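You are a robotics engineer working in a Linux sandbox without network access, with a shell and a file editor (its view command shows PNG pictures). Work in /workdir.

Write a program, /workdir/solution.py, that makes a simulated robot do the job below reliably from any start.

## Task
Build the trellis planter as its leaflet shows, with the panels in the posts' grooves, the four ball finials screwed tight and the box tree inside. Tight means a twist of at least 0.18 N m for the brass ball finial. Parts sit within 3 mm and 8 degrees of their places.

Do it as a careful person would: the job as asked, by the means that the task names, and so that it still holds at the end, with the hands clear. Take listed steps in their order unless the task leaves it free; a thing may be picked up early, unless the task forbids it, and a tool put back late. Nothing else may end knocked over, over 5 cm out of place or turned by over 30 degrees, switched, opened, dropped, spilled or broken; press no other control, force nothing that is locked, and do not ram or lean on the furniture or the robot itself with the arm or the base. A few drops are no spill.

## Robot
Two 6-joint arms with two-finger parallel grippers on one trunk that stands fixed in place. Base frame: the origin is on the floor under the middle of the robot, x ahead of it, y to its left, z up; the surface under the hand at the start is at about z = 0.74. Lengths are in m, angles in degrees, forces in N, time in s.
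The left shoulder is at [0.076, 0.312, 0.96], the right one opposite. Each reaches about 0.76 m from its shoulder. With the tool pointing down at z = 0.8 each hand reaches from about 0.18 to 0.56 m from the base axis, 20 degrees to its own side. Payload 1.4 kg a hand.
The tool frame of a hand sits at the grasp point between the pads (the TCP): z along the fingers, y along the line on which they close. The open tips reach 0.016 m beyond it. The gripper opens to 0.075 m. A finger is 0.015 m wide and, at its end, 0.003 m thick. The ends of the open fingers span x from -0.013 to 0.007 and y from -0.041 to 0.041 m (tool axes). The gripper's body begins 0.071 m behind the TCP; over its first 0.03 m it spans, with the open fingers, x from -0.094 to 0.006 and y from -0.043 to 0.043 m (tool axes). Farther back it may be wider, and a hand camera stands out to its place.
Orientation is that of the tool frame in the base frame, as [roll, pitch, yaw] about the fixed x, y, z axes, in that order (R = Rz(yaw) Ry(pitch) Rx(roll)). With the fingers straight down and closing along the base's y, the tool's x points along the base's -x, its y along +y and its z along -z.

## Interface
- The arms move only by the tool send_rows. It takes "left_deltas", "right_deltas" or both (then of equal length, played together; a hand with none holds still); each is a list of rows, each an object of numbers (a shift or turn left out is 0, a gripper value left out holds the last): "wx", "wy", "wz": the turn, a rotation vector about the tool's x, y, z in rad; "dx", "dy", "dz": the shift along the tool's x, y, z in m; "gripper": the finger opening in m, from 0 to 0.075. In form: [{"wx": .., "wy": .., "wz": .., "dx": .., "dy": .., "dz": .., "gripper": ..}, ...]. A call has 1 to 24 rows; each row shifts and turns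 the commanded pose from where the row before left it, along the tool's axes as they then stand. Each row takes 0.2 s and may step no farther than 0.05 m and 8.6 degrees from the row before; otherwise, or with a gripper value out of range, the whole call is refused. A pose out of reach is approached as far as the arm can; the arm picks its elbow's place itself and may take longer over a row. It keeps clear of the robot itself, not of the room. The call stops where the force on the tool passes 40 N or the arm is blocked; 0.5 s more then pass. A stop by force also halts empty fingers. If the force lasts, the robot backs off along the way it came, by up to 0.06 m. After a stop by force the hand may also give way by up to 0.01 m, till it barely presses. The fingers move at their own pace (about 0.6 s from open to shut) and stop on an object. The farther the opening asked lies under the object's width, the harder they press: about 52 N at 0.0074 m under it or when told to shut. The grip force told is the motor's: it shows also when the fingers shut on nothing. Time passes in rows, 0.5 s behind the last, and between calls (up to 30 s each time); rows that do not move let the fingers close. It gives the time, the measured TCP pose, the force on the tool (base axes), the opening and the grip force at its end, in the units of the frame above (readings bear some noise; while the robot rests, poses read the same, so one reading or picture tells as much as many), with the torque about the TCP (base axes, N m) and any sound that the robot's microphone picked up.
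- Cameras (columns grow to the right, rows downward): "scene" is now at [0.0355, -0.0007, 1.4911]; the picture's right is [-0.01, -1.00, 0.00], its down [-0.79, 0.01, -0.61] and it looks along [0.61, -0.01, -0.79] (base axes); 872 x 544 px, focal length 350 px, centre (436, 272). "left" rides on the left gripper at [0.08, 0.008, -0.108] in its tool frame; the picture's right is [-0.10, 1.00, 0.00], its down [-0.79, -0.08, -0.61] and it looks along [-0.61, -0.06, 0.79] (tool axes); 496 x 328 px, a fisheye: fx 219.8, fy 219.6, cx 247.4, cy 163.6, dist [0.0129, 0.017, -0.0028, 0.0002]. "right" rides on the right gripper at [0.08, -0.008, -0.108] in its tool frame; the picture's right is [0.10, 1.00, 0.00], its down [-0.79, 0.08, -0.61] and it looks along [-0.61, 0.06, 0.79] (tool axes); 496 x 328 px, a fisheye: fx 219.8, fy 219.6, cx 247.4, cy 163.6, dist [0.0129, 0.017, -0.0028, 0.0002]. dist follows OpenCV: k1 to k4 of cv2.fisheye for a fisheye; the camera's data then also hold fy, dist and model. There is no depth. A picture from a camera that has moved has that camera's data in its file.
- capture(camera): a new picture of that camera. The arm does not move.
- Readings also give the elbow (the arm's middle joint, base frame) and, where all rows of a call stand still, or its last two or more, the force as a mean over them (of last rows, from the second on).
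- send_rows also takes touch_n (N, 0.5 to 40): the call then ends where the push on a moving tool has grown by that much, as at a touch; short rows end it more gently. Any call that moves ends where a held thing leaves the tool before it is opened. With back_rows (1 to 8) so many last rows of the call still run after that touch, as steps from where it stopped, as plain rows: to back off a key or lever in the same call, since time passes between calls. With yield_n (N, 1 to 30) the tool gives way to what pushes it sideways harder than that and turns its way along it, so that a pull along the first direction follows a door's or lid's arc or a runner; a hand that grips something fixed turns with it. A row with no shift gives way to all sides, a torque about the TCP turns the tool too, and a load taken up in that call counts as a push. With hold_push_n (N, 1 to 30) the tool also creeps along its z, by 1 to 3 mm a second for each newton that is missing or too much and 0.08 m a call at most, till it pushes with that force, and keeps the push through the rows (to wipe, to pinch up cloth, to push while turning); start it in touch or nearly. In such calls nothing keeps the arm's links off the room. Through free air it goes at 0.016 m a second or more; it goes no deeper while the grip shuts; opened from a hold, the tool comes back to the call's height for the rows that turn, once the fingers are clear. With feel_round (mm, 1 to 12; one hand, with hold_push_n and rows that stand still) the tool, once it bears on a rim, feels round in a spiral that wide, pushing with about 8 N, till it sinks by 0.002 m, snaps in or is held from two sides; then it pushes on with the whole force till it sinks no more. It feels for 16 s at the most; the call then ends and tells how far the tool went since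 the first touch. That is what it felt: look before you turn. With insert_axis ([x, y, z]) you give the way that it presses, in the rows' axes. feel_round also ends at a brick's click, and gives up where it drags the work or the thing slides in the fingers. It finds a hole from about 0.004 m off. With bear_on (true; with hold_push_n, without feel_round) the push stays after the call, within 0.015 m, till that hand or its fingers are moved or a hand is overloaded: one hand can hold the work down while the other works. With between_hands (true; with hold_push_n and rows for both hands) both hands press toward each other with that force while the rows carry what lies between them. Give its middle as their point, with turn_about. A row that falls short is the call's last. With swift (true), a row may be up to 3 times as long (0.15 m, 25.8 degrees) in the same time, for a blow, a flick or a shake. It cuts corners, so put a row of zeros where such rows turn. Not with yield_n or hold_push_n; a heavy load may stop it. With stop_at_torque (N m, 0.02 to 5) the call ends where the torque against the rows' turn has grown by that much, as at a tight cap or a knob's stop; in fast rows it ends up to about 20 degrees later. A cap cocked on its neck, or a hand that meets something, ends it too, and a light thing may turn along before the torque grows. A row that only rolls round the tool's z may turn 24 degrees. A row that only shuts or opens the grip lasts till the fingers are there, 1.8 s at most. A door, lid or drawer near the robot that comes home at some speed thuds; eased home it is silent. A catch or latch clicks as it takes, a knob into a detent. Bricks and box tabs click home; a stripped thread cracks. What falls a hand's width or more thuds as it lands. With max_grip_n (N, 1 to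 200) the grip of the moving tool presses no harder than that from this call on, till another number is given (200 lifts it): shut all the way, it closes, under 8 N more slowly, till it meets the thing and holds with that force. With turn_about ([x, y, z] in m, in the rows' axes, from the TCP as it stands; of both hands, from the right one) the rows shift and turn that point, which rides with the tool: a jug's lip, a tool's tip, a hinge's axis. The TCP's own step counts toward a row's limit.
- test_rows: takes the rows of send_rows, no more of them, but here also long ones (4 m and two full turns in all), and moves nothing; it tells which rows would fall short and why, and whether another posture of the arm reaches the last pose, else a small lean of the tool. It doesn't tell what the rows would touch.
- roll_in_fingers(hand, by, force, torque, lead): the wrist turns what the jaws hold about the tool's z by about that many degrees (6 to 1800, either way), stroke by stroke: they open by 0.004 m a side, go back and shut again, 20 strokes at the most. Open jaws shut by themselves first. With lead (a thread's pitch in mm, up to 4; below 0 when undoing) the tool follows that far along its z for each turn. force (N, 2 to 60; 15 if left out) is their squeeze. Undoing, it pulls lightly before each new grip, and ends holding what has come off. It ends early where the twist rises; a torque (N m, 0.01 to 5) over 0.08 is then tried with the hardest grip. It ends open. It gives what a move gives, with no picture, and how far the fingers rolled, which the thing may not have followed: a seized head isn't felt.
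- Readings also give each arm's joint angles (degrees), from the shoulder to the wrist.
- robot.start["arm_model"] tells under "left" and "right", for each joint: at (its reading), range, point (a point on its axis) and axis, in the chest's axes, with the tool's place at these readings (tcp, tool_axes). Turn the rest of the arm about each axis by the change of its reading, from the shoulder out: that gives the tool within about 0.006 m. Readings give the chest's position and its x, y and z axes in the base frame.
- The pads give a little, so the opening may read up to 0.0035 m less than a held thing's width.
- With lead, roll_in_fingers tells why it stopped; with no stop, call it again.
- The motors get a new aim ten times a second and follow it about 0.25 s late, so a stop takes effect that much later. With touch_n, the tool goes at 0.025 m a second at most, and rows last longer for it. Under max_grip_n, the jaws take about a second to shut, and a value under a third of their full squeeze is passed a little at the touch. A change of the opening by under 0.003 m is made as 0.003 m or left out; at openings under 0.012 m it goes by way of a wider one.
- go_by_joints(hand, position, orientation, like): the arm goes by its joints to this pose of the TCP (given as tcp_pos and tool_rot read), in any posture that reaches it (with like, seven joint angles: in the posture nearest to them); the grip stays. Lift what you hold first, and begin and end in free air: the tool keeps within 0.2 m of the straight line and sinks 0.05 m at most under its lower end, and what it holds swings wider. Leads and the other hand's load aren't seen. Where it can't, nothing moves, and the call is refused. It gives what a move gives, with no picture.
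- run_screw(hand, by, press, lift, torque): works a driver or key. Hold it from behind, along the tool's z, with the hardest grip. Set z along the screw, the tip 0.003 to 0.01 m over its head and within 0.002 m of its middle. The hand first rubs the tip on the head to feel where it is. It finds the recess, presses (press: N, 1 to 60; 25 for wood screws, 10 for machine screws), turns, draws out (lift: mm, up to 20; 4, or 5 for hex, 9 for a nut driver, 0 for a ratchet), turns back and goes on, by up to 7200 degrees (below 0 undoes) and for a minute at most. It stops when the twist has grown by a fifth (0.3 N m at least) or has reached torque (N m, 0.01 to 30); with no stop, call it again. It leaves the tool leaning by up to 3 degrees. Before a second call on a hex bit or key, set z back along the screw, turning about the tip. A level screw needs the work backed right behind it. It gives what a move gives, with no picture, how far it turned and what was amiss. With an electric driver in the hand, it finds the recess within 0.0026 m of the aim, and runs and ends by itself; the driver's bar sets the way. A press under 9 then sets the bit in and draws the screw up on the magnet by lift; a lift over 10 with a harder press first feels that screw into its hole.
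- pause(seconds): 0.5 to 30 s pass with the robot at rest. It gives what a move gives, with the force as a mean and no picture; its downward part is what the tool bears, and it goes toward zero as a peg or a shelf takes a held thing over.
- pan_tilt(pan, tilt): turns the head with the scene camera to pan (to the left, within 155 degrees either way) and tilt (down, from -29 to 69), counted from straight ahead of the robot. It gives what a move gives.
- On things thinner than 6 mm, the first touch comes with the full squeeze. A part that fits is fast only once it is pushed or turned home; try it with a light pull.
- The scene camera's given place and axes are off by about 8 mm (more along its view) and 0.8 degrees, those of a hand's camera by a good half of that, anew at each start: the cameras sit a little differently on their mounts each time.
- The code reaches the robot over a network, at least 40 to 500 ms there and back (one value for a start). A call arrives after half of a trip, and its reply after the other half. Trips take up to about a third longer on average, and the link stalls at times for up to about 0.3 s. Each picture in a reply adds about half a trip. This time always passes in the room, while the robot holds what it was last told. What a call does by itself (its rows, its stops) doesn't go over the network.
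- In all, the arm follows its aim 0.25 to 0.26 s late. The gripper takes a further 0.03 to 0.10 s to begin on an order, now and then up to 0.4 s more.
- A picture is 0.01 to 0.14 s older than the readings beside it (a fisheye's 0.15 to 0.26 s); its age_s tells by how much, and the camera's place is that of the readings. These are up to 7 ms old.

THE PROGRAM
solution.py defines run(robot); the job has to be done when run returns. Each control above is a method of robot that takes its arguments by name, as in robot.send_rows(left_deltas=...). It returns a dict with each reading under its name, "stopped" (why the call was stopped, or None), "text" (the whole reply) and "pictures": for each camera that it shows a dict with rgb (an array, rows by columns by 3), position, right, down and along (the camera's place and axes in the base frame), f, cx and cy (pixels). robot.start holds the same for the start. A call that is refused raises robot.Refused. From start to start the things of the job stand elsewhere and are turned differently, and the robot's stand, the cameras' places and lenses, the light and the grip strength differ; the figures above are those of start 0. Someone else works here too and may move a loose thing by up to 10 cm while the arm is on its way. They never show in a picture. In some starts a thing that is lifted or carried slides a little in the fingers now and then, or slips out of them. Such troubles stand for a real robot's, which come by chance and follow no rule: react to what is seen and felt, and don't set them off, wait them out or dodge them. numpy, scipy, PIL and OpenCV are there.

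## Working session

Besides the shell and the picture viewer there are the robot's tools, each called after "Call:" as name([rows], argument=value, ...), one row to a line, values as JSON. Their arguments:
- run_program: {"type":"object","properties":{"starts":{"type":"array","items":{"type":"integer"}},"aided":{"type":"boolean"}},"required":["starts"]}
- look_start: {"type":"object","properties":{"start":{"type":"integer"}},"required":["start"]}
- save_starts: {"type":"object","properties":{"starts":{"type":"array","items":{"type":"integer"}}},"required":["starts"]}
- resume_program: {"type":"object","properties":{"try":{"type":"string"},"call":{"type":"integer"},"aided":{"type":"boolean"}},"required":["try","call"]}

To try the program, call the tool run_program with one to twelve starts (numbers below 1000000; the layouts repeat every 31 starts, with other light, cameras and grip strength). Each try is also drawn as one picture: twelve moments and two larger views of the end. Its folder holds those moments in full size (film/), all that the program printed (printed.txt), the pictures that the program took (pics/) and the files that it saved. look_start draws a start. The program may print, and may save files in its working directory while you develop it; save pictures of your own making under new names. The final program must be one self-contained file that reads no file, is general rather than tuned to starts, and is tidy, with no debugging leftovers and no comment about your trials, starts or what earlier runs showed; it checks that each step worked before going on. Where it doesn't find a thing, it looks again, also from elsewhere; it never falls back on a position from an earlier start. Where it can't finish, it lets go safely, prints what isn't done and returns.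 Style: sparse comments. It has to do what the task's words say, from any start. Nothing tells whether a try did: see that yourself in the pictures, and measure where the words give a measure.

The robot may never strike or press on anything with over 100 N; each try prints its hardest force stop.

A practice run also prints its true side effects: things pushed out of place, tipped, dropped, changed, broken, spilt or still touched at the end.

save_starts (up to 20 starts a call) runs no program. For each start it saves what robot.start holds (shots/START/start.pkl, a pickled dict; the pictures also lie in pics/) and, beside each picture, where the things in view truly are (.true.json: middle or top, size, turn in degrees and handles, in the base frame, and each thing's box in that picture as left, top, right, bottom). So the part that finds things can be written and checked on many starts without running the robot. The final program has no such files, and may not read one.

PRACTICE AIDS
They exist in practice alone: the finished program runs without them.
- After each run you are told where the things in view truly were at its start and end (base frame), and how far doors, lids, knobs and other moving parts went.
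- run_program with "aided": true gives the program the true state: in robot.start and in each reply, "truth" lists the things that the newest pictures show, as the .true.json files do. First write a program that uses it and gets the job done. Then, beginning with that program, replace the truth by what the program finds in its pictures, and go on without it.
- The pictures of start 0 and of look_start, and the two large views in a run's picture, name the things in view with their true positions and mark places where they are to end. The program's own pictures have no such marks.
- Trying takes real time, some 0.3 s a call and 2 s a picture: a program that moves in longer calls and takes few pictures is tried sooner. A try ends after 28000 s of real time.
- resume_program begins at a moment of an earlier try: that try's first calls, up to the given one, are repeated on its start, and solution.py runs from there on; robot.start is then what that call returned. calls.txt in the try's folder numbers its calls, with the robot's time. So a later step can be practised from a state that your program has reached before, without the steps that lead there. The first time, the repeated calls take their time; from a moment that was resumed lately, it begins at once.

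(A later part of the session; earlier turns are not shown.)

Call:
run_program(starts=[80,81,82,83,84,85,86,87,88,89,90,91], aided=true)

```text
start 80: the program ran to its end; ended at 2296 s after 910 calls; force stops 0; side effects: none; picture: runs/033_start80/film.png
truly, at the start (base frame, m): slate base middle [0.554, 0.041, 0.807], turned -128.0 degrees; grooved corner post middle [0.353, 0.303, 0.791], turned -101.0 degrees; trellis panel middle [0.377, 0.43, 0.792], turned -101.0 degrees; grooved corner post middle [0.409, 0.292, 0.791], turned -11.0 degrees; trellis panel middle [0.434, 0.419, 0.792], turned -101.0 degrees; grooved corner post middle [0.466, 0.281, 0.791], turned 79.0 degrees; trellis panel middle [0.491, 0.408, 0.792], turned -101.0 degrees; grooved corner post middle [0.523, 0.269, 0.791], turned 169.0 degrees; trellis panel middle [0.548, 0.397, 0.792], turned -101.0 degrees; square top rim middle [0.479, -0.176, 0.762], turned -91.0 degrees; potted box tree middle [0.615, -0.215, 0.838], turned -76.0 degrees; brass ball finial middle [0.411, -0.302, 0.756], turned -103.0 degrees; brass ball finial middle [0.338, -0.271, 0.756], turned -79.0 degrees; brass ball finial middle [0.54, -0.282, 0.756], turned -93.0 degrees; brass ball finial middle [0.441, -0.351, 0.756], turned -123.0 degrees; panel rack middle [0.452, 0.36, 0.753], turned -101.0 degrees
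truly, at the end (base frame, m): slate base middle [0.329, 0.026, 0.807], turned -88.0 degrees; grooved corner post middle [0.386, -0.028, 0.809], turned 91.0 degrees; trellis panel middle [0.377, 0.43, 0.792], turned -101.0 degrees; grooved corner post middle [0.271, 0.08, 0.809], turned -88.0 degrees; trellis panel middle [0.434, 0.419, 0.792], turned -101.0 degrees; grooved corner post middle [0.274, -0.031, 0.809], turned 1.0 degrees; trellis panel middle [0.491, 0.408, 0.792], turned -101.0 degrees; grooved corner post middle [0.383, 0.084, 0.809], turned -178.0 degrees; trellis panel middle [0.548, 0.397, 0.792], turned -101.0 degrees; square top rim middle [0.328, 0.027, 0.857], turned -88.0 degrees; potted box tree middle [0.329, 0.026, 0.864], turned -58.0 degrees; brass ball finial middle [0.386, -0.028, 0.884], turned -63.0 degrees; brass ball finial middle [0.335, -0.272, 0.756], turned -79.0 degrees; brass ball finial middle [0.54, -0.282, 0.756], turned -93.0 degrees; brass ball finial middle [0.441, -0.351, 0.756], turned -123.0 degrees; glass drip pan middle [0.523, 0.645, 0.75], turned -90.0 degrees
    slices_having_nans = np.isnan(arr[-1, ...])
                                  ~~~^^^^^^^^^
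IndexError: index -1 is out of bounds for axis 0 with size 0

reached seek/11 troubles ['slide_in/4: the post slipped out of the fingers', 'slide_in/4: the post slipped out of the fingers', 'slide_in/4: the post slipped out of the fingers', 'slide_in/8: the rim slipped out of the fingers', 'thread_on/9: the finial slipped out of the fingers', 'centre_in/10: the tree slipped out of the fingers'] 15 cpu 403

start 81: the program ran to its end; ended at 2520 s after 925 calls; force stops 0; side effects: none; picture: runs/033_start81/film.png
truly, at the start (base frame, m): slate base middle [0.51, -0.007, 0.807], turned -92.0 degrees; grooved corner post middle [0.379, 0.192, 0.791], turned -83.0 degrees; trellis panel middle [0.364, 0.321, 0.792], turned -83.0 degrees; grooved corner post middle [0.437, 0.199, 0.791], turned 7.0 degrees; trellis panel middle [0.422, 0.328, 0.792], turned -83.0 degrees; grooved corner post middle [0.494, 0.205, 0.791], turned 97.0 degrees; trellis panel middle [0.48, 0.335, 0.792], turned -83.0 degrees; grooved corner post middle [0.552, 0.212, 0.791], turned -173.0 degrees; trellis panel middle [0.537, 0.341, 0.792], turned -83.0 degrees; square top rim middle [0.424, -0.192, 0.762], turned -97.0 degrees; potted box tree middle [0.616, -0.243, 0.838], turned -77.0 degrees; brass ball finial middle [0.291, -0.273, 0.756], turned -100.0 degrees; brass ball finial middle [0.522, -0.369, 0.756], turned -76.0 degrees; brass ball finial middle [0.399, -0.337, 0.756], turned -57.0 degrees; brass ball finial middle [0.517, -0.308, 0.756], turned -94.0 degrees; rim rest middle [0.424, -0.192, 0.748], turned -97.0 degrees
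truly, at the end (base frame, m): slate base middle [0.331, 0.034, 0.807], turned -86.0 degrees; grooved corner post middle [0.279, -0.026, 0.809], turned 6.0 degrees; trellis panel middle [0.364, 0.321, 0.792], turned -83.0 degrees; grooved corner post middle [0.27, 0.085, 0.809], turned -88.0 degrees; trellis panel middle [0.422, 0.328, 0.792], turned -83.0 degrees; grooved corner post middle [0.382, 0.094, 0.809], turned -176.0 degrees; trellis panel middle [0.48, 0.335, 0.792], turned -83.0 degrees; grooved corner post middle [0.391, -0.018, 0.809], turned 94.0 degrees; trellis panel middle [0.537, 0.341, 0.792], turned -83.0 degrees; square top rim middle [0.331, 0.034, 0.857], turned -86.0 degrees; potted box tree middle [0.332, 0.034, 0.864], turned -32.0 degrees; brass ball finial middle [0.293, -0.273, 0.756], turned -100.0 degrees; brass ball finial middle [0.522, -0.369, 0.756], turned -76.0 degrees; brass ball finial middle [0.391, -0.018, 0.884], turned 13.0 degrees; brass ball finial middle [0.517, -0.308, 0.756], turned -94.0 degrees; panel rack middle [0.457, 0.277, 0.753], turned -83.0 degrees
['post 4/4', 'rim 1/1', 'finial 1/1', 'tree 1/1']
reached seek/11 troubles ['slide_in/4: the post slipped out of the fingers', 'slide_in/4: the post slipped out of the fingers', 'slide_in/4: the post slipped out of the fingers', 'slide_in/8: the rim slipped out of the fingers', 'thread_on/9: the finial slipped out of the fingers', 'centre_in/10: the tree slipped out of the fingers'] 14 cpu 435

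start 82: the program ran to its end; ended at 2609 s after 1017 calls; force stops 0; side effects: none; picture: runs/033_start82/film.png
truly, at the start (base frame, m): slate base middle [0.563, 0.014, 0.807], turned -123.0 degrees; grooved corner post middle [0.397, 0.21, 0.791], turned -62.0 degrees; trellis panel middle [0.336, 0.325, 0.792], turned -62.0 degrees; grooved corner post middle [0.448, 0.238, 0.791], turned 28.0 degrees; trellis panel middle [0.387, 0.352, 0.792], turned -62.0 degrees; grooved corner post middle [0.499, 0.265, 0.791], turned 118.0 degrees; trellis panel middle [0.438, 0.38, 0.792], turned -62.0 degrees; grooved corner post middle [0.55, 0.293, 0.791], turned -152.0 degrees; trellis panel middle [0.489, 0.407, 0.792], turned -62.0 degrees; square top rim middle [0.453, -0.183, 0.762], turned -90.0 degrees; potted box tree middle [0.613, -0.191, 0.838], turned -91.0 degrees; brass ball finial middle [0.373, -0.294, 0.756], turned -124.0 degrees; brass ball finial middle [0.443, -0.419, 0.756], turned -62.0 degrees; brass ball finial middle [0.424, -0.309, 0.756], turned -59.0 degrees; brass ball finial middle [0.52, -0.329, 0.756], turned -95.0 degrees; rim rest middle [0.453, -0.183, 0.748], turned -90.0 degrees
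truly, at the end (base frame, m): slate base middle [0.34, 0.022, 0.807], turned -96.0 degrees; grooved corner post middle [0.29, 0.084, 0.809], turned -100.0 degrees; trellis panel middle [0.336, 0.325, 0.792], turned -62.0 degrees; grooved corner post middle [0.279, -0.028, 0.809], turned -6.0 degrees; trellis panel middle [0.387, 0.352, 0.792], turned -62.0 degrees; grooved corner post middle [0.519, 0.107, 0.783], turned 168.0 degrees; trellis panel middle [0.438, 0.38, 0.792], turned -62.0 degrees; grooved corner post middle [0.402, 0.072, 0.809], turned 174.0 degrees; trellis panel middle [0.489, 0.407, 0.792], turned -62.0 degrees; square top rim middle [0.34, 0.021, 0.857], turned -96.0 degrees; potted box tree middle [0.34, 0.021, 0.864], turned -83.0 degrees; brass ball finial middle [0.34, -0.212, 0.756], turned -118.0 degrees; brass ball finial middle [0.443, -0.419, 0.756], turned -62.0 degrees; brass ball finial middle [0.278, -0.028, 0.884], turned -61.0 degrees; brass ball finial middle [0.52, -0.329, 0.756], turned -95.0 degrees; panel rack middle [0.438, 0.318, 0.753], turned -62.0 degrees
['post 3/4', 'rim 1/1', 'finial 1/1', 'tree 1/1']
reached seek/10 troubles ['slide_in/4: the post slipped out of the fingers', 'slide_in/4: the post slipped out of the fingers', 'slide_in/4: the post slipped out of the fingers', 'slide_in/7: the post slipped out of the fingers', 'slide_in/7: the rim slipped out of the fingers', 'fetch_finial/8: the finial is not where it was'] 14 cpu 444

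start 83: the program ran to its end; ended at 1937 s after 886 calls; force stops 0; side effects: none; picture: runs/033_start83/film.png
truly, at the start (base frame, m): slate base middle [0.564, 0.009, 0.807], turned -93.0 degrees; grooved corner post middle [0.328, 0.225, 0.791], turned -74.0 degrees; trellis panel middle [0.291, 0.349, 0.792], turned -74.0 degrees; grooved corner post middle [0.384, 0.241, 0.791], turned 16.0 degrees; trellis panel middle [0.347, 0.366, 0.792], turned -74.0 degrees; grooved corner post middle [0.439, 0.258, 0.791], turned 106.0 degrees; trellis panel middle [0.402, 0.382, 0.792], turned -74.0 degrees; grooved corner post middle [0.495, 0.274, 0.791], turned -164.0 degrees; trellis panel middle [0.458, 0.399, 0.792], turned -74.0 degrees; square top rim middle [0.447, -0.19, 0.762], turned -89.0 degrees; potted box tree middle [0.622, -0.255, 0.838], turned -72.0 degrees; brass ball finial middle [0.304, -0.258, 0.756], turned -124.0 degrees; brass ball finial middle [0.355, -0.328, 0.756], turned -64.0 degrees; brass ball finial middle [0.511, -0.315, 0.756], turned -111.0 degrees; brass ball finial middle [0.429, -0.315, 0.756], turned -124.0 degrees; panel rack middle [0.39, 0.321, 0.753], turned -74.0 degrees
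truly, at the end (base frame, m): slate base middle [0.326, 0.027, 0.807], turned -90.0 degrees; grooved corner post middle [0.271, 0.084, 0.809], turned -90.0 degrees; trellis panel middle [0.291, 0.349, 0.792], turned -74.0 degrees; grooved corner post middle [0.27, -0.028, 0.809], turned 0.0 degrees; trellis panel middle [0.347, 0.366, 0.792], turned -74.0 degrees; grooved corner post middle [0.382, -0.028, 0.809], turned 90.0 degrees; trellis panel middle [0.402, 0.382, 0.792], turned -74.0 degrees; grooved corner post middle [0.382, 0.083, 0.809], turned -180.0 degrees; trellis panel middle [0.458, 0.399, 0.792], turned -74.0 degrees; square top rim middle [0.327, 0.028, 0.857], turned -90.0 degrees; potted box tree middle [0.613, -0.255, 0.838], turned -71.0 degrees; brass ball finial middle [0.31, -0.258, 0.756], turned -125.0 degrees; brass ball finial middle [0.27, 0.084, 0.884], turned 29.0 degrees; brass ball finial middle [0.511, -0.315, 0.756], turned -111.0 degrees; brass ball finial middle [0.429, -0.315, 0.756], turned -124.0 degrees; panel rack middle [0.39, 0.321, 0.753], turned -74.0 degrees
    slices_having_nans = np.isnan(arr[-1, ...])
                                  ~~~^^^^^^^^^
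IndexError: index -1 is out of bounds for axis 0 with size 0

reached seek/10 troubles ['slide_in/4: the post slipped out of the fingers', 'slide_in/4: the post slipped out of the fingers', 'slide_in/4: the post slipped out of the fingers', 'slide_in/8: the rim slipped out of the fingers', 'thread_on/9: the finial slipped out of the fingers', 'centre_in/10: the tree slipped out of the fingers'] 16 cpu 368

start 84: the program ran to its end; ended at 2691 s after 1126 calls; force stops 0; side effects: none; picture: runs/033_start84/film.png
truly, at the start (base frame, m): slate base middle [0.522, -0.011, 0.807], turned -81.0 degrees; grooved corner post middle [0.372, 0.204, 0.791], turned -84.0 degrees; trellis panel middle [0.358, 0.334, 0.792], turned -84.0 degrees; grooved corner post middle [0.429, 0.21, 0.791], turned 6.0 degrees; trellis panel middle [0.416, 0.34, 0.792], turned -84.0 degrees; grooved corner post middle [0.487, 0.216, 0.791], turned 96.0 degrees; trellis panel middle [0.474, 0.345, 0.792], turned -84.0 degrees; grooved corner post middle [0.545, 0.222, 0.791], turned -174.0 degrees; trellis panel middle [0.532, 0.351, 0.792], turned -84.0 degrees; square top rim middle [0.388, -0.201, 0.762], turned -85.0 degrees; potted box tree middle [0.608, -0.181, 0.838], turned -91.0 degrees; brass ball finial middle [0.532, -0.24, 0.756], turned -66.0 degrees; brass ball finial middle [0.525, -0.354, 0.756], turned -105.0 degrees; brass ball finial middle [0.591, -0.354, 0.756], turned -79.0 degrees; brass ball finial middle [0.587, -0.417, 0.756], turned -121.0 degrees; rim rest middle [0.388, -0.201, 0.748], turned -85.0 degrees
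truly, at the end (base frame, m): slate base middle [0.325, 0.032, 0.807], turned -83.0 degrees; grooved corner post middle [0.263, 0.081, 0.809], turned -84.0 degrees; trellis panel middle [0.358, 0.334, 0.792], turned -84.0 degrees; grooved corner post middle [0.276, -0.031, 0.809], turned 7.0 degrees; trellis panel middle [0.416, 0.34, 0.792], turned -84.0 degrees; trellis panel middle [0.474, 0.345, 0.792], turned -84.0 degrees; grooved corner post middle [0.387, -0.017, 0.809], turned 97.0 degrees; trellis panel middle [0.532, 0.351, 0.792], turned -84.0 degrees; square top rim middle [0.324, 0.031, 0.857], turned -173.0 degrees; potted box tree middle [0.324, 0.031, 0.864], turned -27.0 degrees; brass ball finial middle [0.374, 0.094, 0.884], turned -46.0 degrees; brass ball finial middle [0.525, -0.353, 0.756], turned -105.0 degrees; brass ball finial middle [0.591, -0.354, 0.756], turned -79.0 degrees; brass ball finial middle [0.587, -0.417, 0.756], turned -121.0 degrees; glass drip pan middle [0.433, 0.555, 0.75], turned -90.0 degrees; glass drip pan middle [0.433, 0.645, 0.75], turned -90.0 degrees
    slices_having_nans = np.isnan(arr[-1, ...])
                                  ~~~^^^^^^^^^
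IndexError: index -1 is out of bounds for axis 0 with size 0

reached seek/11 troubles ['slide_in/4: the post slipped out of the fingers', 'slide_in/4: the post slipped out of the fingers', 'slide_in/4: the post slipped out of the fingers', 'slide_in/8: the rim slipped out of the fingers', 'thread_on/9: the finial slipped out of the fingers', 'centre_in/10: the tree slipped out of the fingers'] 20 cpu 531

start 85: the program ran to its end; ended at 2515 s after 1148 calls; force stops 0; side effects: none; picture: runs/033_start85/film.png
truly, at the start (base frame, m): slate base middle [0.545, 0.013, 0.807], turned -103.0 degrees; grooved corner post middle [0.337, 0.297, 0.791], turned -111.0 degrees; trellis panel middle [0.384, 0.418, 0.792], turned -111.0 degrees; grooved corner post middle [0.391, 0.276, 0.791], turned -21.0 degrees; trellis panel middle [0.438, 0.397, 0.792], turned -111.0 degrees; grooved corner post middle [0.445, 0.255, 0.791], turned 69.0 degrees; trellis panel middle [0.492, 0.377, 0.792], turned -111.0 degrees; grooved corner post middle [0.5, 0.234, 0.791], turned 159.0 degrees; trellis panel middle [0.546, 0.356, 0.792], turned -111.0 degrees; square top rim middle [0.463, -0.181, 0.762], turned -81.0 degrees; potted box tree middle [0.631, -0.236, 0.838], turned -95.0 degrees; brass ball finial middle [0.4, -0.302, 0.756], turned -75.0 degrees; brass ball finial middle [0.533, -0.349, 0.756], turned -74.0 degrees; brass ball finial middle [0.486, -0.308, 0.756], turned -82.0 degrees; brass ball finial middle [0.394, -0.361, 0.756], turned -122.0 degrees; rim rest middle [0.463, -0.181, 0.748], turned -81.0 degrees
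truly, at the end (base frame, m): slate base middle [0.33, 0.032, 0.807], turned -84.0 degrees; grooved corner post middle [0.269, 0.082, 0.809], turned -80.0 degrees; trellis panel middle [0.384, 0.418, 0.792], turned -111.0 degrees; grooved corner post middle [0.392, -0.018, 0.809], turned 96.0 degrees; trellis panel middle [0.438, 0.397, 0.792], turned -111.0 degrees; grooved corner post middle [0.281, -0.029, 0.809], turned 7.0 degrees; trellis panel middle [0.492, 0.377, 0.792], turned -111.0 degrees; grooved corner post middle [0.38, 0.094, 0.809], turned -173.0 degrees; trellis panel middle [0.546, 0.356, 0.792], turned -111.0 degrees; square top rim middle [0.329, 0.031, 0.857], turned -84.0 degrees; potted box tree middle [0.306, -0.435, 0.838], turned 162.0 degrees; brass ball finial middle [0.301, -0.198, 0.756], turned 27.0 degrees; brass ball finial middle [0.533, -0.349, 0.756], turned -74.0 degrees; brass ball finial middle [0.486, -0.308, 0.756], turned -82.0 degrees; brass ball finial middle [0.397, -0.362, 0.756], turned -122.0 degrees; panel rack middle [0.445, 0.336, 0.753], turned -111.0 degrees
['post 4/4', 'rim 1/1', 'finial 0/1', 'tree 0/1']
reached seek/9 troubles ['slide_in/4: the post slipped out of the fingers', 'slide_in/4: the post slipped out of the fingers', 'slide_in/4: the post slipped out of the fingers', 'slide_in/8: the rim slipped out of the fingers', 'thread_on/9: the finial slipped out of the fingers', 'thread_on/9: the finial does not go on'] 15 cpu 481

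start 86: the program ran to its end; ended at 2502 s after 964 calls; force stops 0; side effects: none; picture: runs/033_start86/film.png
truly, at the start (base frame, m): slate base middle [0.563, 0.009, 0.807], turned -90.0 degrees; grooved corner post middle [0.319, 0.273, 0.791], turned -104.0 degrees; trellis panel middle [0.351, 0.399, 0.792], turned -104.0 degrees; grooved corner post middle [0.375, 0.259, 0.791], turned -14.0 degrees; trellis panel middle [0.407, 0.385, 0.792], turned -104.0 degrees; grooved corner post middle [0.431, 0.244, 0.791], turned 76.0 degrees; trellis panel middle [0.463, 0.371, 0.792], turned -104.0 degrees; grooved corner post middle [0.488, 0.23, 0.791], turned 166.0 degrees; trellis panel middle [0.519, 0.356, 0.792], turned -104.0 degrees; square top rim middle [0.415, -0.187, 0.762], turned -107.0 degrees; potted box tree middle [0.643, -0.238, 0.838], turned -93.0 degrees; brass ball finial middle [0.521, -0.363, 0.756], turned -106.0 degrees; brass ball finial middle [0.375, -0.349, 0.756], turned -108.0 degrees; brass ball finial middle [0.548, -0.289, 0.756], turned -80.0 degrees; brass ball finial middle [0.428, -0.311, 0.756], turned -52.0 degrees; rim rest middle [0.415, -0.187, 0.748], turned -107.0 degrees
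truly, at the end (base frame, m): slate base middle [0.334, 0.022, 0.807], turned -93.0 degrees; grooved corner post middle [0.281, 0.081, 0.809], turned -93.0 degrees; trellis panel middle [0.351, 0.399, 0.792], turned -104.0 degrees; grooved corner post middle [0.276, -0.031, 0.809], turned -3.0 degrees; trellis panel middle [0.407, 0.385, 0.792], turned -104.0 degrees; grooved corner post middle [0.393, 0.075, 0.809], turned 177.0 degrees; trellis panel middle [0.463, 0.371, 0.792], turned -104.0 degrees; grooved corner post middle [0.387, -0.036, 0.809], turned 87.0 degrees; trellis panel middle [0.519, 0.356, 0.792], turned -104.0 degrees; square top rim middle [0.335, 0.023, 0.857], turned -93.0 degrees; potted box tree middle [0.334, 0.024, 0.864], turned -51.0 degrees; brass ball finial middle [0.521, -0.363, 0.756], turned -106.0 degrees; brass ball finial middle [0.375, -0.349, 0.756], turned -108.0 degrees; brass ball finial middle [0.548, -0.289, 0.756], turned -80.0 degrees; brass ball finial middle [0.387, -0.036, 0.884], turned -35.0 degrees; panel rack middle [0.422, 0.324, 0.753], turned -104.0 degrees
['post 4/4', 'rim 1/1', 'finial 1/1', 'tree 1/1']
reached seek/11 troubles ['slide_in/4: the post slipped out of the fingers', 'slide_in/4: the post slipped out of the fingers', 'slide_in/4: the post slipped out of the fingers', 'slide_in/8: the rim slipped out of the fingers', 'thread_on/9: the finial slipped out of the fingers', 'centre_in/10: the tree slipped out of the fingers'] 19 cpu 436

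start 87: the program ran to its end; ended at 2540 s after 985 calls; force stops 0; side effects: none; picture: runs/033_start87/film.png
truly, at the start (base frame, m): slate base middle [0.523, 0.022, 0.807], turned -81.0 degrees; grooved corner post middle [0.348, 0.245, 0.791], turned -99.0 degrees; trellis panel middle [0.368, 0.374, 0.792], turned -99.0 degrees; grooved corner post middle [0.406, 0.237, 0.791], turned -9.0 degrees; trellis panel middle [0.425, 0.365, 0.792], turned -99.0 degrees; grooved corner post middle [0.463, 0.228, 0.791], turned 81.0 degrees; trellis panel middle [0.482, 0.357, 0.792], turned -99.0 degrees; grooved corner post middle [0.52, 0.22, 0.791], turned 171.0 degrees; trellis panel middle [0.54, 0.348, 0.792], turned -99.0 degrees; square top rim middle [0.454, -0.182, 0.762], turned -77.0 degrees; potted box tree middle [0.609, -0.214, 0.838], turned -91.0 degrees; brass ball finial middle [0.331, -0.211, 0.756], turned -76.0 degrees; brass ball finial middle [0.489, -0.425, 0.756], turned -67.0 degrees; brass ball finial middle [0.351, -0.306, 0.756], turned -96.0 degrees; brass ball finial middle [0.446, -0.36, 0.756], turned -91.0 degrees; glass drip pan middle [0.433, 0.555, 0.75], turned -90.0 degrees
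truly, at the end (base frame, m): slate base middle [0.324, 0.021, 0.807], turned -97.0 degrees; grooved corner post middle [0.372, -0.042, 0.809], turned 173.0 degrees; trellis panel middle [0.368, 0.374, 0.792], turned -99.0 degrees; grooved corner post middle [0.275, 0.083, 0.809], turned -97.0 degrees; trellis panel middle [0.425, 0.365, 0.792], turned -99.0 degrees; grooved corner post middle [0.261, -0.028, 0.809], turned -7.0 degrees; trellis panel middle [0.482, 0.357, 0.792], turned -99.0 degrees; grooved corner post middle [0.386, 0.069, 0.809], turned 172.0 degrees; trellis panel middle [0.54, 0.348, 0.792], turned -99.0 degrees; square top rim middle [0.323, 0.02, 0.857], turned -7.0 degrees; potted box tree middle [0.323, 0.019, 0.864], turned 59.0 degrees; brass ball finial middle [0.334, -0.21, 0.756], turned -76.0 degrees; brass ball finial middle [0.489, -0.425, 0.756], turned -67.0 degrees; brass ball finial middle [0.275, 0.083, 0.884], turned -6.0 degrees; brass ball finial middle [0.446, -0.36, 0.756], turned -91.0 degrees; panel rack middle [0.445, 0.307, 0.753], turned -99.0 degrees
['post 4/4', 'rim 1/1', 'finial 1/1', 'tree 1/1']
reached seek/11 troubles ['slide_in/4: the post slipped out of the fingers', 'slide_in/4: the post slipped out of the fingers', 'fetch_post/4: the post is not where it was', 'slide_in/4: the post slipped out of the fingers', 'slide_in/8: the rim slipped out of the fingers', 'thread_on/9: the finial slipped out of the fingers'] 16 cpu 435

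start 88: the program ran to its end; ended at 1725 s after 688 calls; force stops 0; side effects: none; picture: runs/033_start88/film.png
truly, at the start (base frame, m): slate base middle [0.521, 0.079, 0.807], turned -88.0 degrees; grooved corner post middle [0.351, 0.226, 0.791], turned -84.0 degrees; trellis panel middle [0.337, 0.355, 0.792], turned -84.0 degrees; grooved corner post middle [0.409, 0.232, 0.791], turned 6.0 degrees; trellis panel middle [0.395, 0.361, 0.792], turned -84.0 degrees; grooved corner post middle [0.467, 0.238, 0.791], turned 96.0 degrees; trellis panel middle [0.453, 0.367, 0.792], turned -84.0 degrees; grooved corner post middle [0.524, 0.244, 0.791], turned -174.0 degrees; trellis panel middle [0.51, 0.374, 0.792], turned -84.0 degrees; square top rim middle [0.456, -0.107, 0.762], turned -103.0 degrees; potted box tree middle [0.611, -0.164, 0.838], turned -90.0 degrees; brass ball finial middle [0.359, -0.234, 0.756], turned -65.0 degrees; brass ball finial middle [0.545, -0.284, 0.756], turned -112.0 degrees; brass ball finial middle [0.471, -0.244, 0.756], turned -84.0 degrees; brass ball finial middle [0.453, -0.32, 0.756], turned -55.0 degrees; glass drip pan middle [0.433, 0.605, 0.75], turned -90.0 degrees
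truly, at the end (base frame, m): slate base middle [0.351, 0.065, 0.807], turned -98.0 degrees; grooved corner post middle [0.303, 0.129, 0.809], turned -97.0 degrees; trellis panel middle [0.337, 0.355, 0.792], turned -84.0 degrees; grooved corner post middle [0.288, 0.017, 0.809], turned -8.0 degrees; trellis panel middle [0.395, 0.361, 0.792], turned -84.0 degrees; grooved corner post middle [0.399, 0.003, 0.809], turned 82.0 degrees; trellis panel middle [0.453, 0.367, 0.792], turned -84.0 degrees; grooved corner post middle [0.415, 0.113, 0.809], turned 172.0 degrees; trellis panel middle [0.51, 0.374, 0.792], turned -84.0 degrees; square top rim middle [0.352, 0.065, 0.857], turned -98.0 degrees; potted box tree middle [0.352, 0.066, 0.864], turned -84.0 degrees; brass ball finial middle [0.359, -0.235, 0.756], turned -65.0 degrees; brass ball finial middle [0.545, -0.284, 0.756], turned -112.0 degrees; brass ball finial middle [0.471, -0.244, 0.756], turned -84.0 degrees; brass ball finial middle [0.414, 0.113, 0.884], turned 24.0 degrees; glass drip pan middle [0.433, 0.605, 0.75], turned -90.0 degrees
    slices_having_nans = np.isnan(arr[-1, ...])
                                  ~~~^^^^^^^^^
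IndexError: index -1 is out of bounds for axis 0 with size 0

reached seek/11 troubles ['slide_in/4: the post slipped out of the fingers', 'slide_in/4: the post slipped out of the fingers', 'slide_in/4: the post slipped out of the fingers', 'slide_in/8: the rim slipped out of the fingers', 'thread_on/9: the finial slipped out of the fingers', 'centre_in/10: the tree slipped out of the fingers'] 15 cpu 329

start 89: the program ran to its end; ended at 1570 s after 725 calls; force stops 0; side effects: none; picture: runs/033_start89/film.png
truly, at the start (base frame, m): slate base middle [0.563, 0.027, 0.807], turned -78.0 degrees; grooved corner post middle [0.482, 0.191, 0.791], turned -66.0 degrees; trellis panel middle [0.43, 0.31, 0.792], turned -66.0 degrees; grooved corner post middle [0.535, 0.214, 0.791], turned 24.0 degrees; trellis panel middle [0.483, 0.333, 0.792], turned -66.0 degrees; grooved corner post middle [0.588, 0.238, 0.791], turned 114.0 degrees; trellis panel middle [0.536, 0.357, 0.792], turned -66.0 degrees; grooved corner post middle [0.641, 0.261, 0.791], turned -156.0 degrees; trellis panel middle [0.589, 0.38, 0.792], turned -66.0 degrees; square top rim middle [0.343, -0.147, 0.762], turned -119.0 degrees; potted box tree middle [0.652, -0.161, 0.838], turned -100.0 degrees; brass ball finial middle [0.408, -0.3, 0.756], turned -119.0 degrees; brass ball finial middle [0.382, -0.398, 0.756], turned -78.0 degrees; brass ball finial middle [0.569, -0.326, 0.756], turned -62.0 degrees; brass ball finial middle [0.503, -0.363, 0.756], turned -116.0 degrees; glass drip pan middle [0.433, 0.555, 0.75], turned -90.0 degrees
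truly, at the end (base frame, m): slate base middle [0.33, 0.052, 0.807], turned -92.0 degrees; grooved corner post middle [0.272, -0.002, 0.809], turned -2.0 degrees; trellis panel middle [0.43, 0.31, 0.792], turned -66.0 degrees; grooved corner post middle [0.276, 0.11, 0.809], turned -92.0 degrees; trellis panel middle [0.483, 0.333, 0.792], turned -66.0 degrees; grooved corner post middle [0.384, -0.006, 0.809], turned 89.0 degrees; trellis panel middle [0.536, 0.357, 0.792], turned -66.0 degrees; grooved corner post middle [0.388, 0.106, 0.809], turned 178.0 degrees; trellis panel middle [0.589, 0.38, 0.792], turned -66.0 degrees; square top rim middle [0.331, 0.051, 0.857], turned -92.0 degrees; potted box tree middle [0.33, 0.051, 0.864], turned 158.0 degrees; brass ball finial middle [0.272, -0.002, 0.884], turned -62.0 degrees; brass ball finial middle [0.384, -0.399, 0.756], turned -78.0 degrees; brass ball finial middle [0.569, -0.326, 0.756], turned -62.0 degrees; brass ball finial middle [0.501, -0.369, 0.756], turned -113.0 degrees; glass drip pan middle [0.433, 0.555, 0.75], turned -90.0 degrees
    slices_having_nans = np.isnan(arr[-1, ...])
                                  ~~~^^^^^^^^^
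IndexError: index -1 is out of bounds for axis 0 with size 0

reached seek/11 troubles ['slide_base/4: the base is not where it was', 'slide_in/4: the post slipped out of the fingers', 'slide_in/4: the post slipped out of the fingers', 'slide_in/4: the post slipped out of the fingers', 'slide_in/8: the rim slipped out of the fingers', 'thread_on/9: the finial slipped out of the fingers'] 11 cpu 310

start 90: the program ran to its end; ended at 2526 s after 1060 calls; force stops 0; side effects: none; picture: runs/033_start90/film.png
truly, at the start (base frame, m): slate base middle [0.541, -0.008, 0.807], turned -96.0 degrees; grooved corner post middle [0.42, 0.274, 0.791], turned -78.0 degrees; trellis panel middle [0.394, 0.401, 0.792], turned -78.0 degrees; grooved corner post middle [0.477, 0.286, 0.791], turned 12.0 degrees; trellis panel middle [0.451, 0.413, 0.792], turned -78.0 degrees; grooved corner post middle [0.534, 0.298, 0.791], turned 102.0 degrees; trellis panel middle [0.508, 0.425, 0.792], turned -78.0 degrees; grooved corner post middle [0.591, 0.309, 0.791], turned -168.0 degrees; trellis panel middle [0.564, 0.437, 0.792], turned -78.0 degrees; square top rim middle [0.558, -0.194, 0.762], turned -85.0 degrees; potted box tree middle [0.707, -0.228, 0.838], turned -84.0 degrees; brass ball finial middle [0.35, -0.262, 0.756], turned -59.0 degrees; brass ball finial middle [0.408, -0.291, 0.756], turned -97.0 degrees; brass ball finial middle [0.448, -0.193, 0.756], turned -112.0 degrees; brass ball finial middle [0.458, -0.316, 0.756], turned -107.0 degrees; rim rest middle [0.558, -0.194, 0.748], turned -85.0 degrees
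truly, at the end (base frame, m): slate base middle [0.334, 0.029, 0.807], turned -89.0 degrees; grooved corner post middle [0.277, 0.084, 0.809], turned -90.0 degrees; trellis panel middle [0.394, 0.401, 0.792], turned -78.0 degrees; grooved corner post middle [0.278, -0.028, 0.809], turned 1.0 degrees; trellis panel middle [0.451, 0.413, 0.792], turned -78.0 degrees; grooved corner post middle [0.389, 0.085, 0.809], turned -179.0 degrees; trellis panel middle [0.508, 0.425, 0.792], turned -78.0 degrees; grooved corner post middle [0.39, -0.027, 0.809], turned 90.0 degrees; trellis panel middle [0.564, 0.437, 0.792], turned -78.0 degrees; square top rim middle [0.334, 0.029, 0.857], turned -89.0 degrees; potted box tree middle [0.702, -0.228, 0.838], turned -84.0 degrees; brass ball finial middle [0.351, -0.262, 0.756], turned -59.0 degrees; brass ball finial middle [0.278, -0.028, 0.884], turned -47.0 degrees; brass ball finial middle [0.448, -0.193, 0.756], turned -112.0 degrees; brass ball finial middle [0.458, -0.316, 0.756], turned -107.0 degrees; panel rack middle [0.49, 0.365, 0.753], turned -78.0 degrees
['post 4/4', 'rim 1/1', 'finial 1/1', 'tree 0/1']
reached seek/10 troubles ['slide_in/4: the post slipped out of the fingers', 'slide_in/4: the post slipped out of the fingers', 'slide_in/4: the post slipped out of the fingers', 'slide_in/8: the rim slipped out of the fingers', 'thread_on/9: the finial slipped out of the fingers', 'centre_in/10: the tree slipped out of the fingers'] 23 cpu 487

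start 91: the program ran to its end; ended at 2509 s after 1077 calls; force stops 0; side effects: none; picture: runs/033_start91/film.png
truly, at the start (base frame, m): slate base middle [0.618, 0.016, 0.807], turned -79.0 degrees; grooved corner post middle [0.494, 0.182, 0.791], turned -66.0 degrees; trellis panel middle [0.441, 0.301, 0.792], turned -66.0 degrees; grooved corner post middle [0.547, 0.206, 0.791], turned 24.0 degrees; trellis panel middle [0.494, 0.324, 0.792], turned -66.0 degrees; grooved corner post middle [0.6, 0.229, 0.791], turned 114.0 degrees; trellis panel middle [0.547, 0.348, 0.792], turned -66.0 degrees; grooved corner post middle [0.653, 0.253, 0.791], turned -156.0 degrees; trellis panel middle [0.6, 0.371, 0.792], turned -66.0 degrees; square top rim middle [0.459, -0.166, 0.762], turned -87.0 degrees; potted box tree middle [0.69, -0.146, 0.838], turned -75.0 degrees; brass ball finial middle [0.346, -0.287, 0.756], turned -105.0 degrees; brass ball finial middle [0.396, -0.387, 0.756], turned -64.0 degrees; brass ball finial middle [0.542, -0.316, 0.756], turned -78.0 degrees; brass ball finial middle [0.588, -0.374, 0.756], turned -79.0 degrees; rim rest middle [0.459, -0.166, 0.748], turned -87.0 degrees
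truly, at the end (base frame, m): slate base middle [0.333, 0.02, 0.807], turned -90.0 degrees; grooved corner post middle [0.277, 0.076, 0.809], turned -90.0 degrees; trellis panel middle [0.441, 0.301, 0.792], turned -66.0 degrees; grooved corner post middle [0.277, -0.036, 0.809], turned 0.0 degrees; trellis panel middle [0.494, 0.324, 0.792], turned -66.0 degrees; grooved corner post middle [0.601, 0.229, 0.791], turned 113.0 degrees; trellis panel middle [0.547, 0.348, 0.792], turned -66.0 degrees; grooved corner post middle [0.389, 0.076, 0.809], turned 180.0 degrees; trellis panel middle [0.6, 0.371, 0.792], turned -66.0 degrees; square top rim middle [0.333, 0.021, 0.857], turned -90.0 degrees; potted box tree middle [0.333, 0.022, 0.864], turned -38.0 degrees; brass ball finial middle [0.347, -0.287, 0.756], turned -105.0 degrees; brass ball finial middle [0.441, -0.421, 0.756], turned -50.0 degrees; brass ball finial middle [0.542, -0.316, 0.756], turned -78.0 degrees; brass ball finial middle [0.588, -0.374, 0.756], turned -79.0 degrees; glass drip pan middle [0.483, 0.555, 0.75], turned -90.0 degrees
['post 3/4', 'rim 1/1', 'finial 0/1', 'tree 1/1']
reached regroup/9 troubles ['slide_in/4: the post slipped out of the fingers', 'slide_in/4: the post slipped out of the fingers', 'slide_in/4: the post slipped out of the fingers', 'slide_in/7: the rim slipped out of the fingers', 'thread_on/8: the finial slipped out of the fingers', 'thread_on/8: the finial does not go on'] 14 cpu 406
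```

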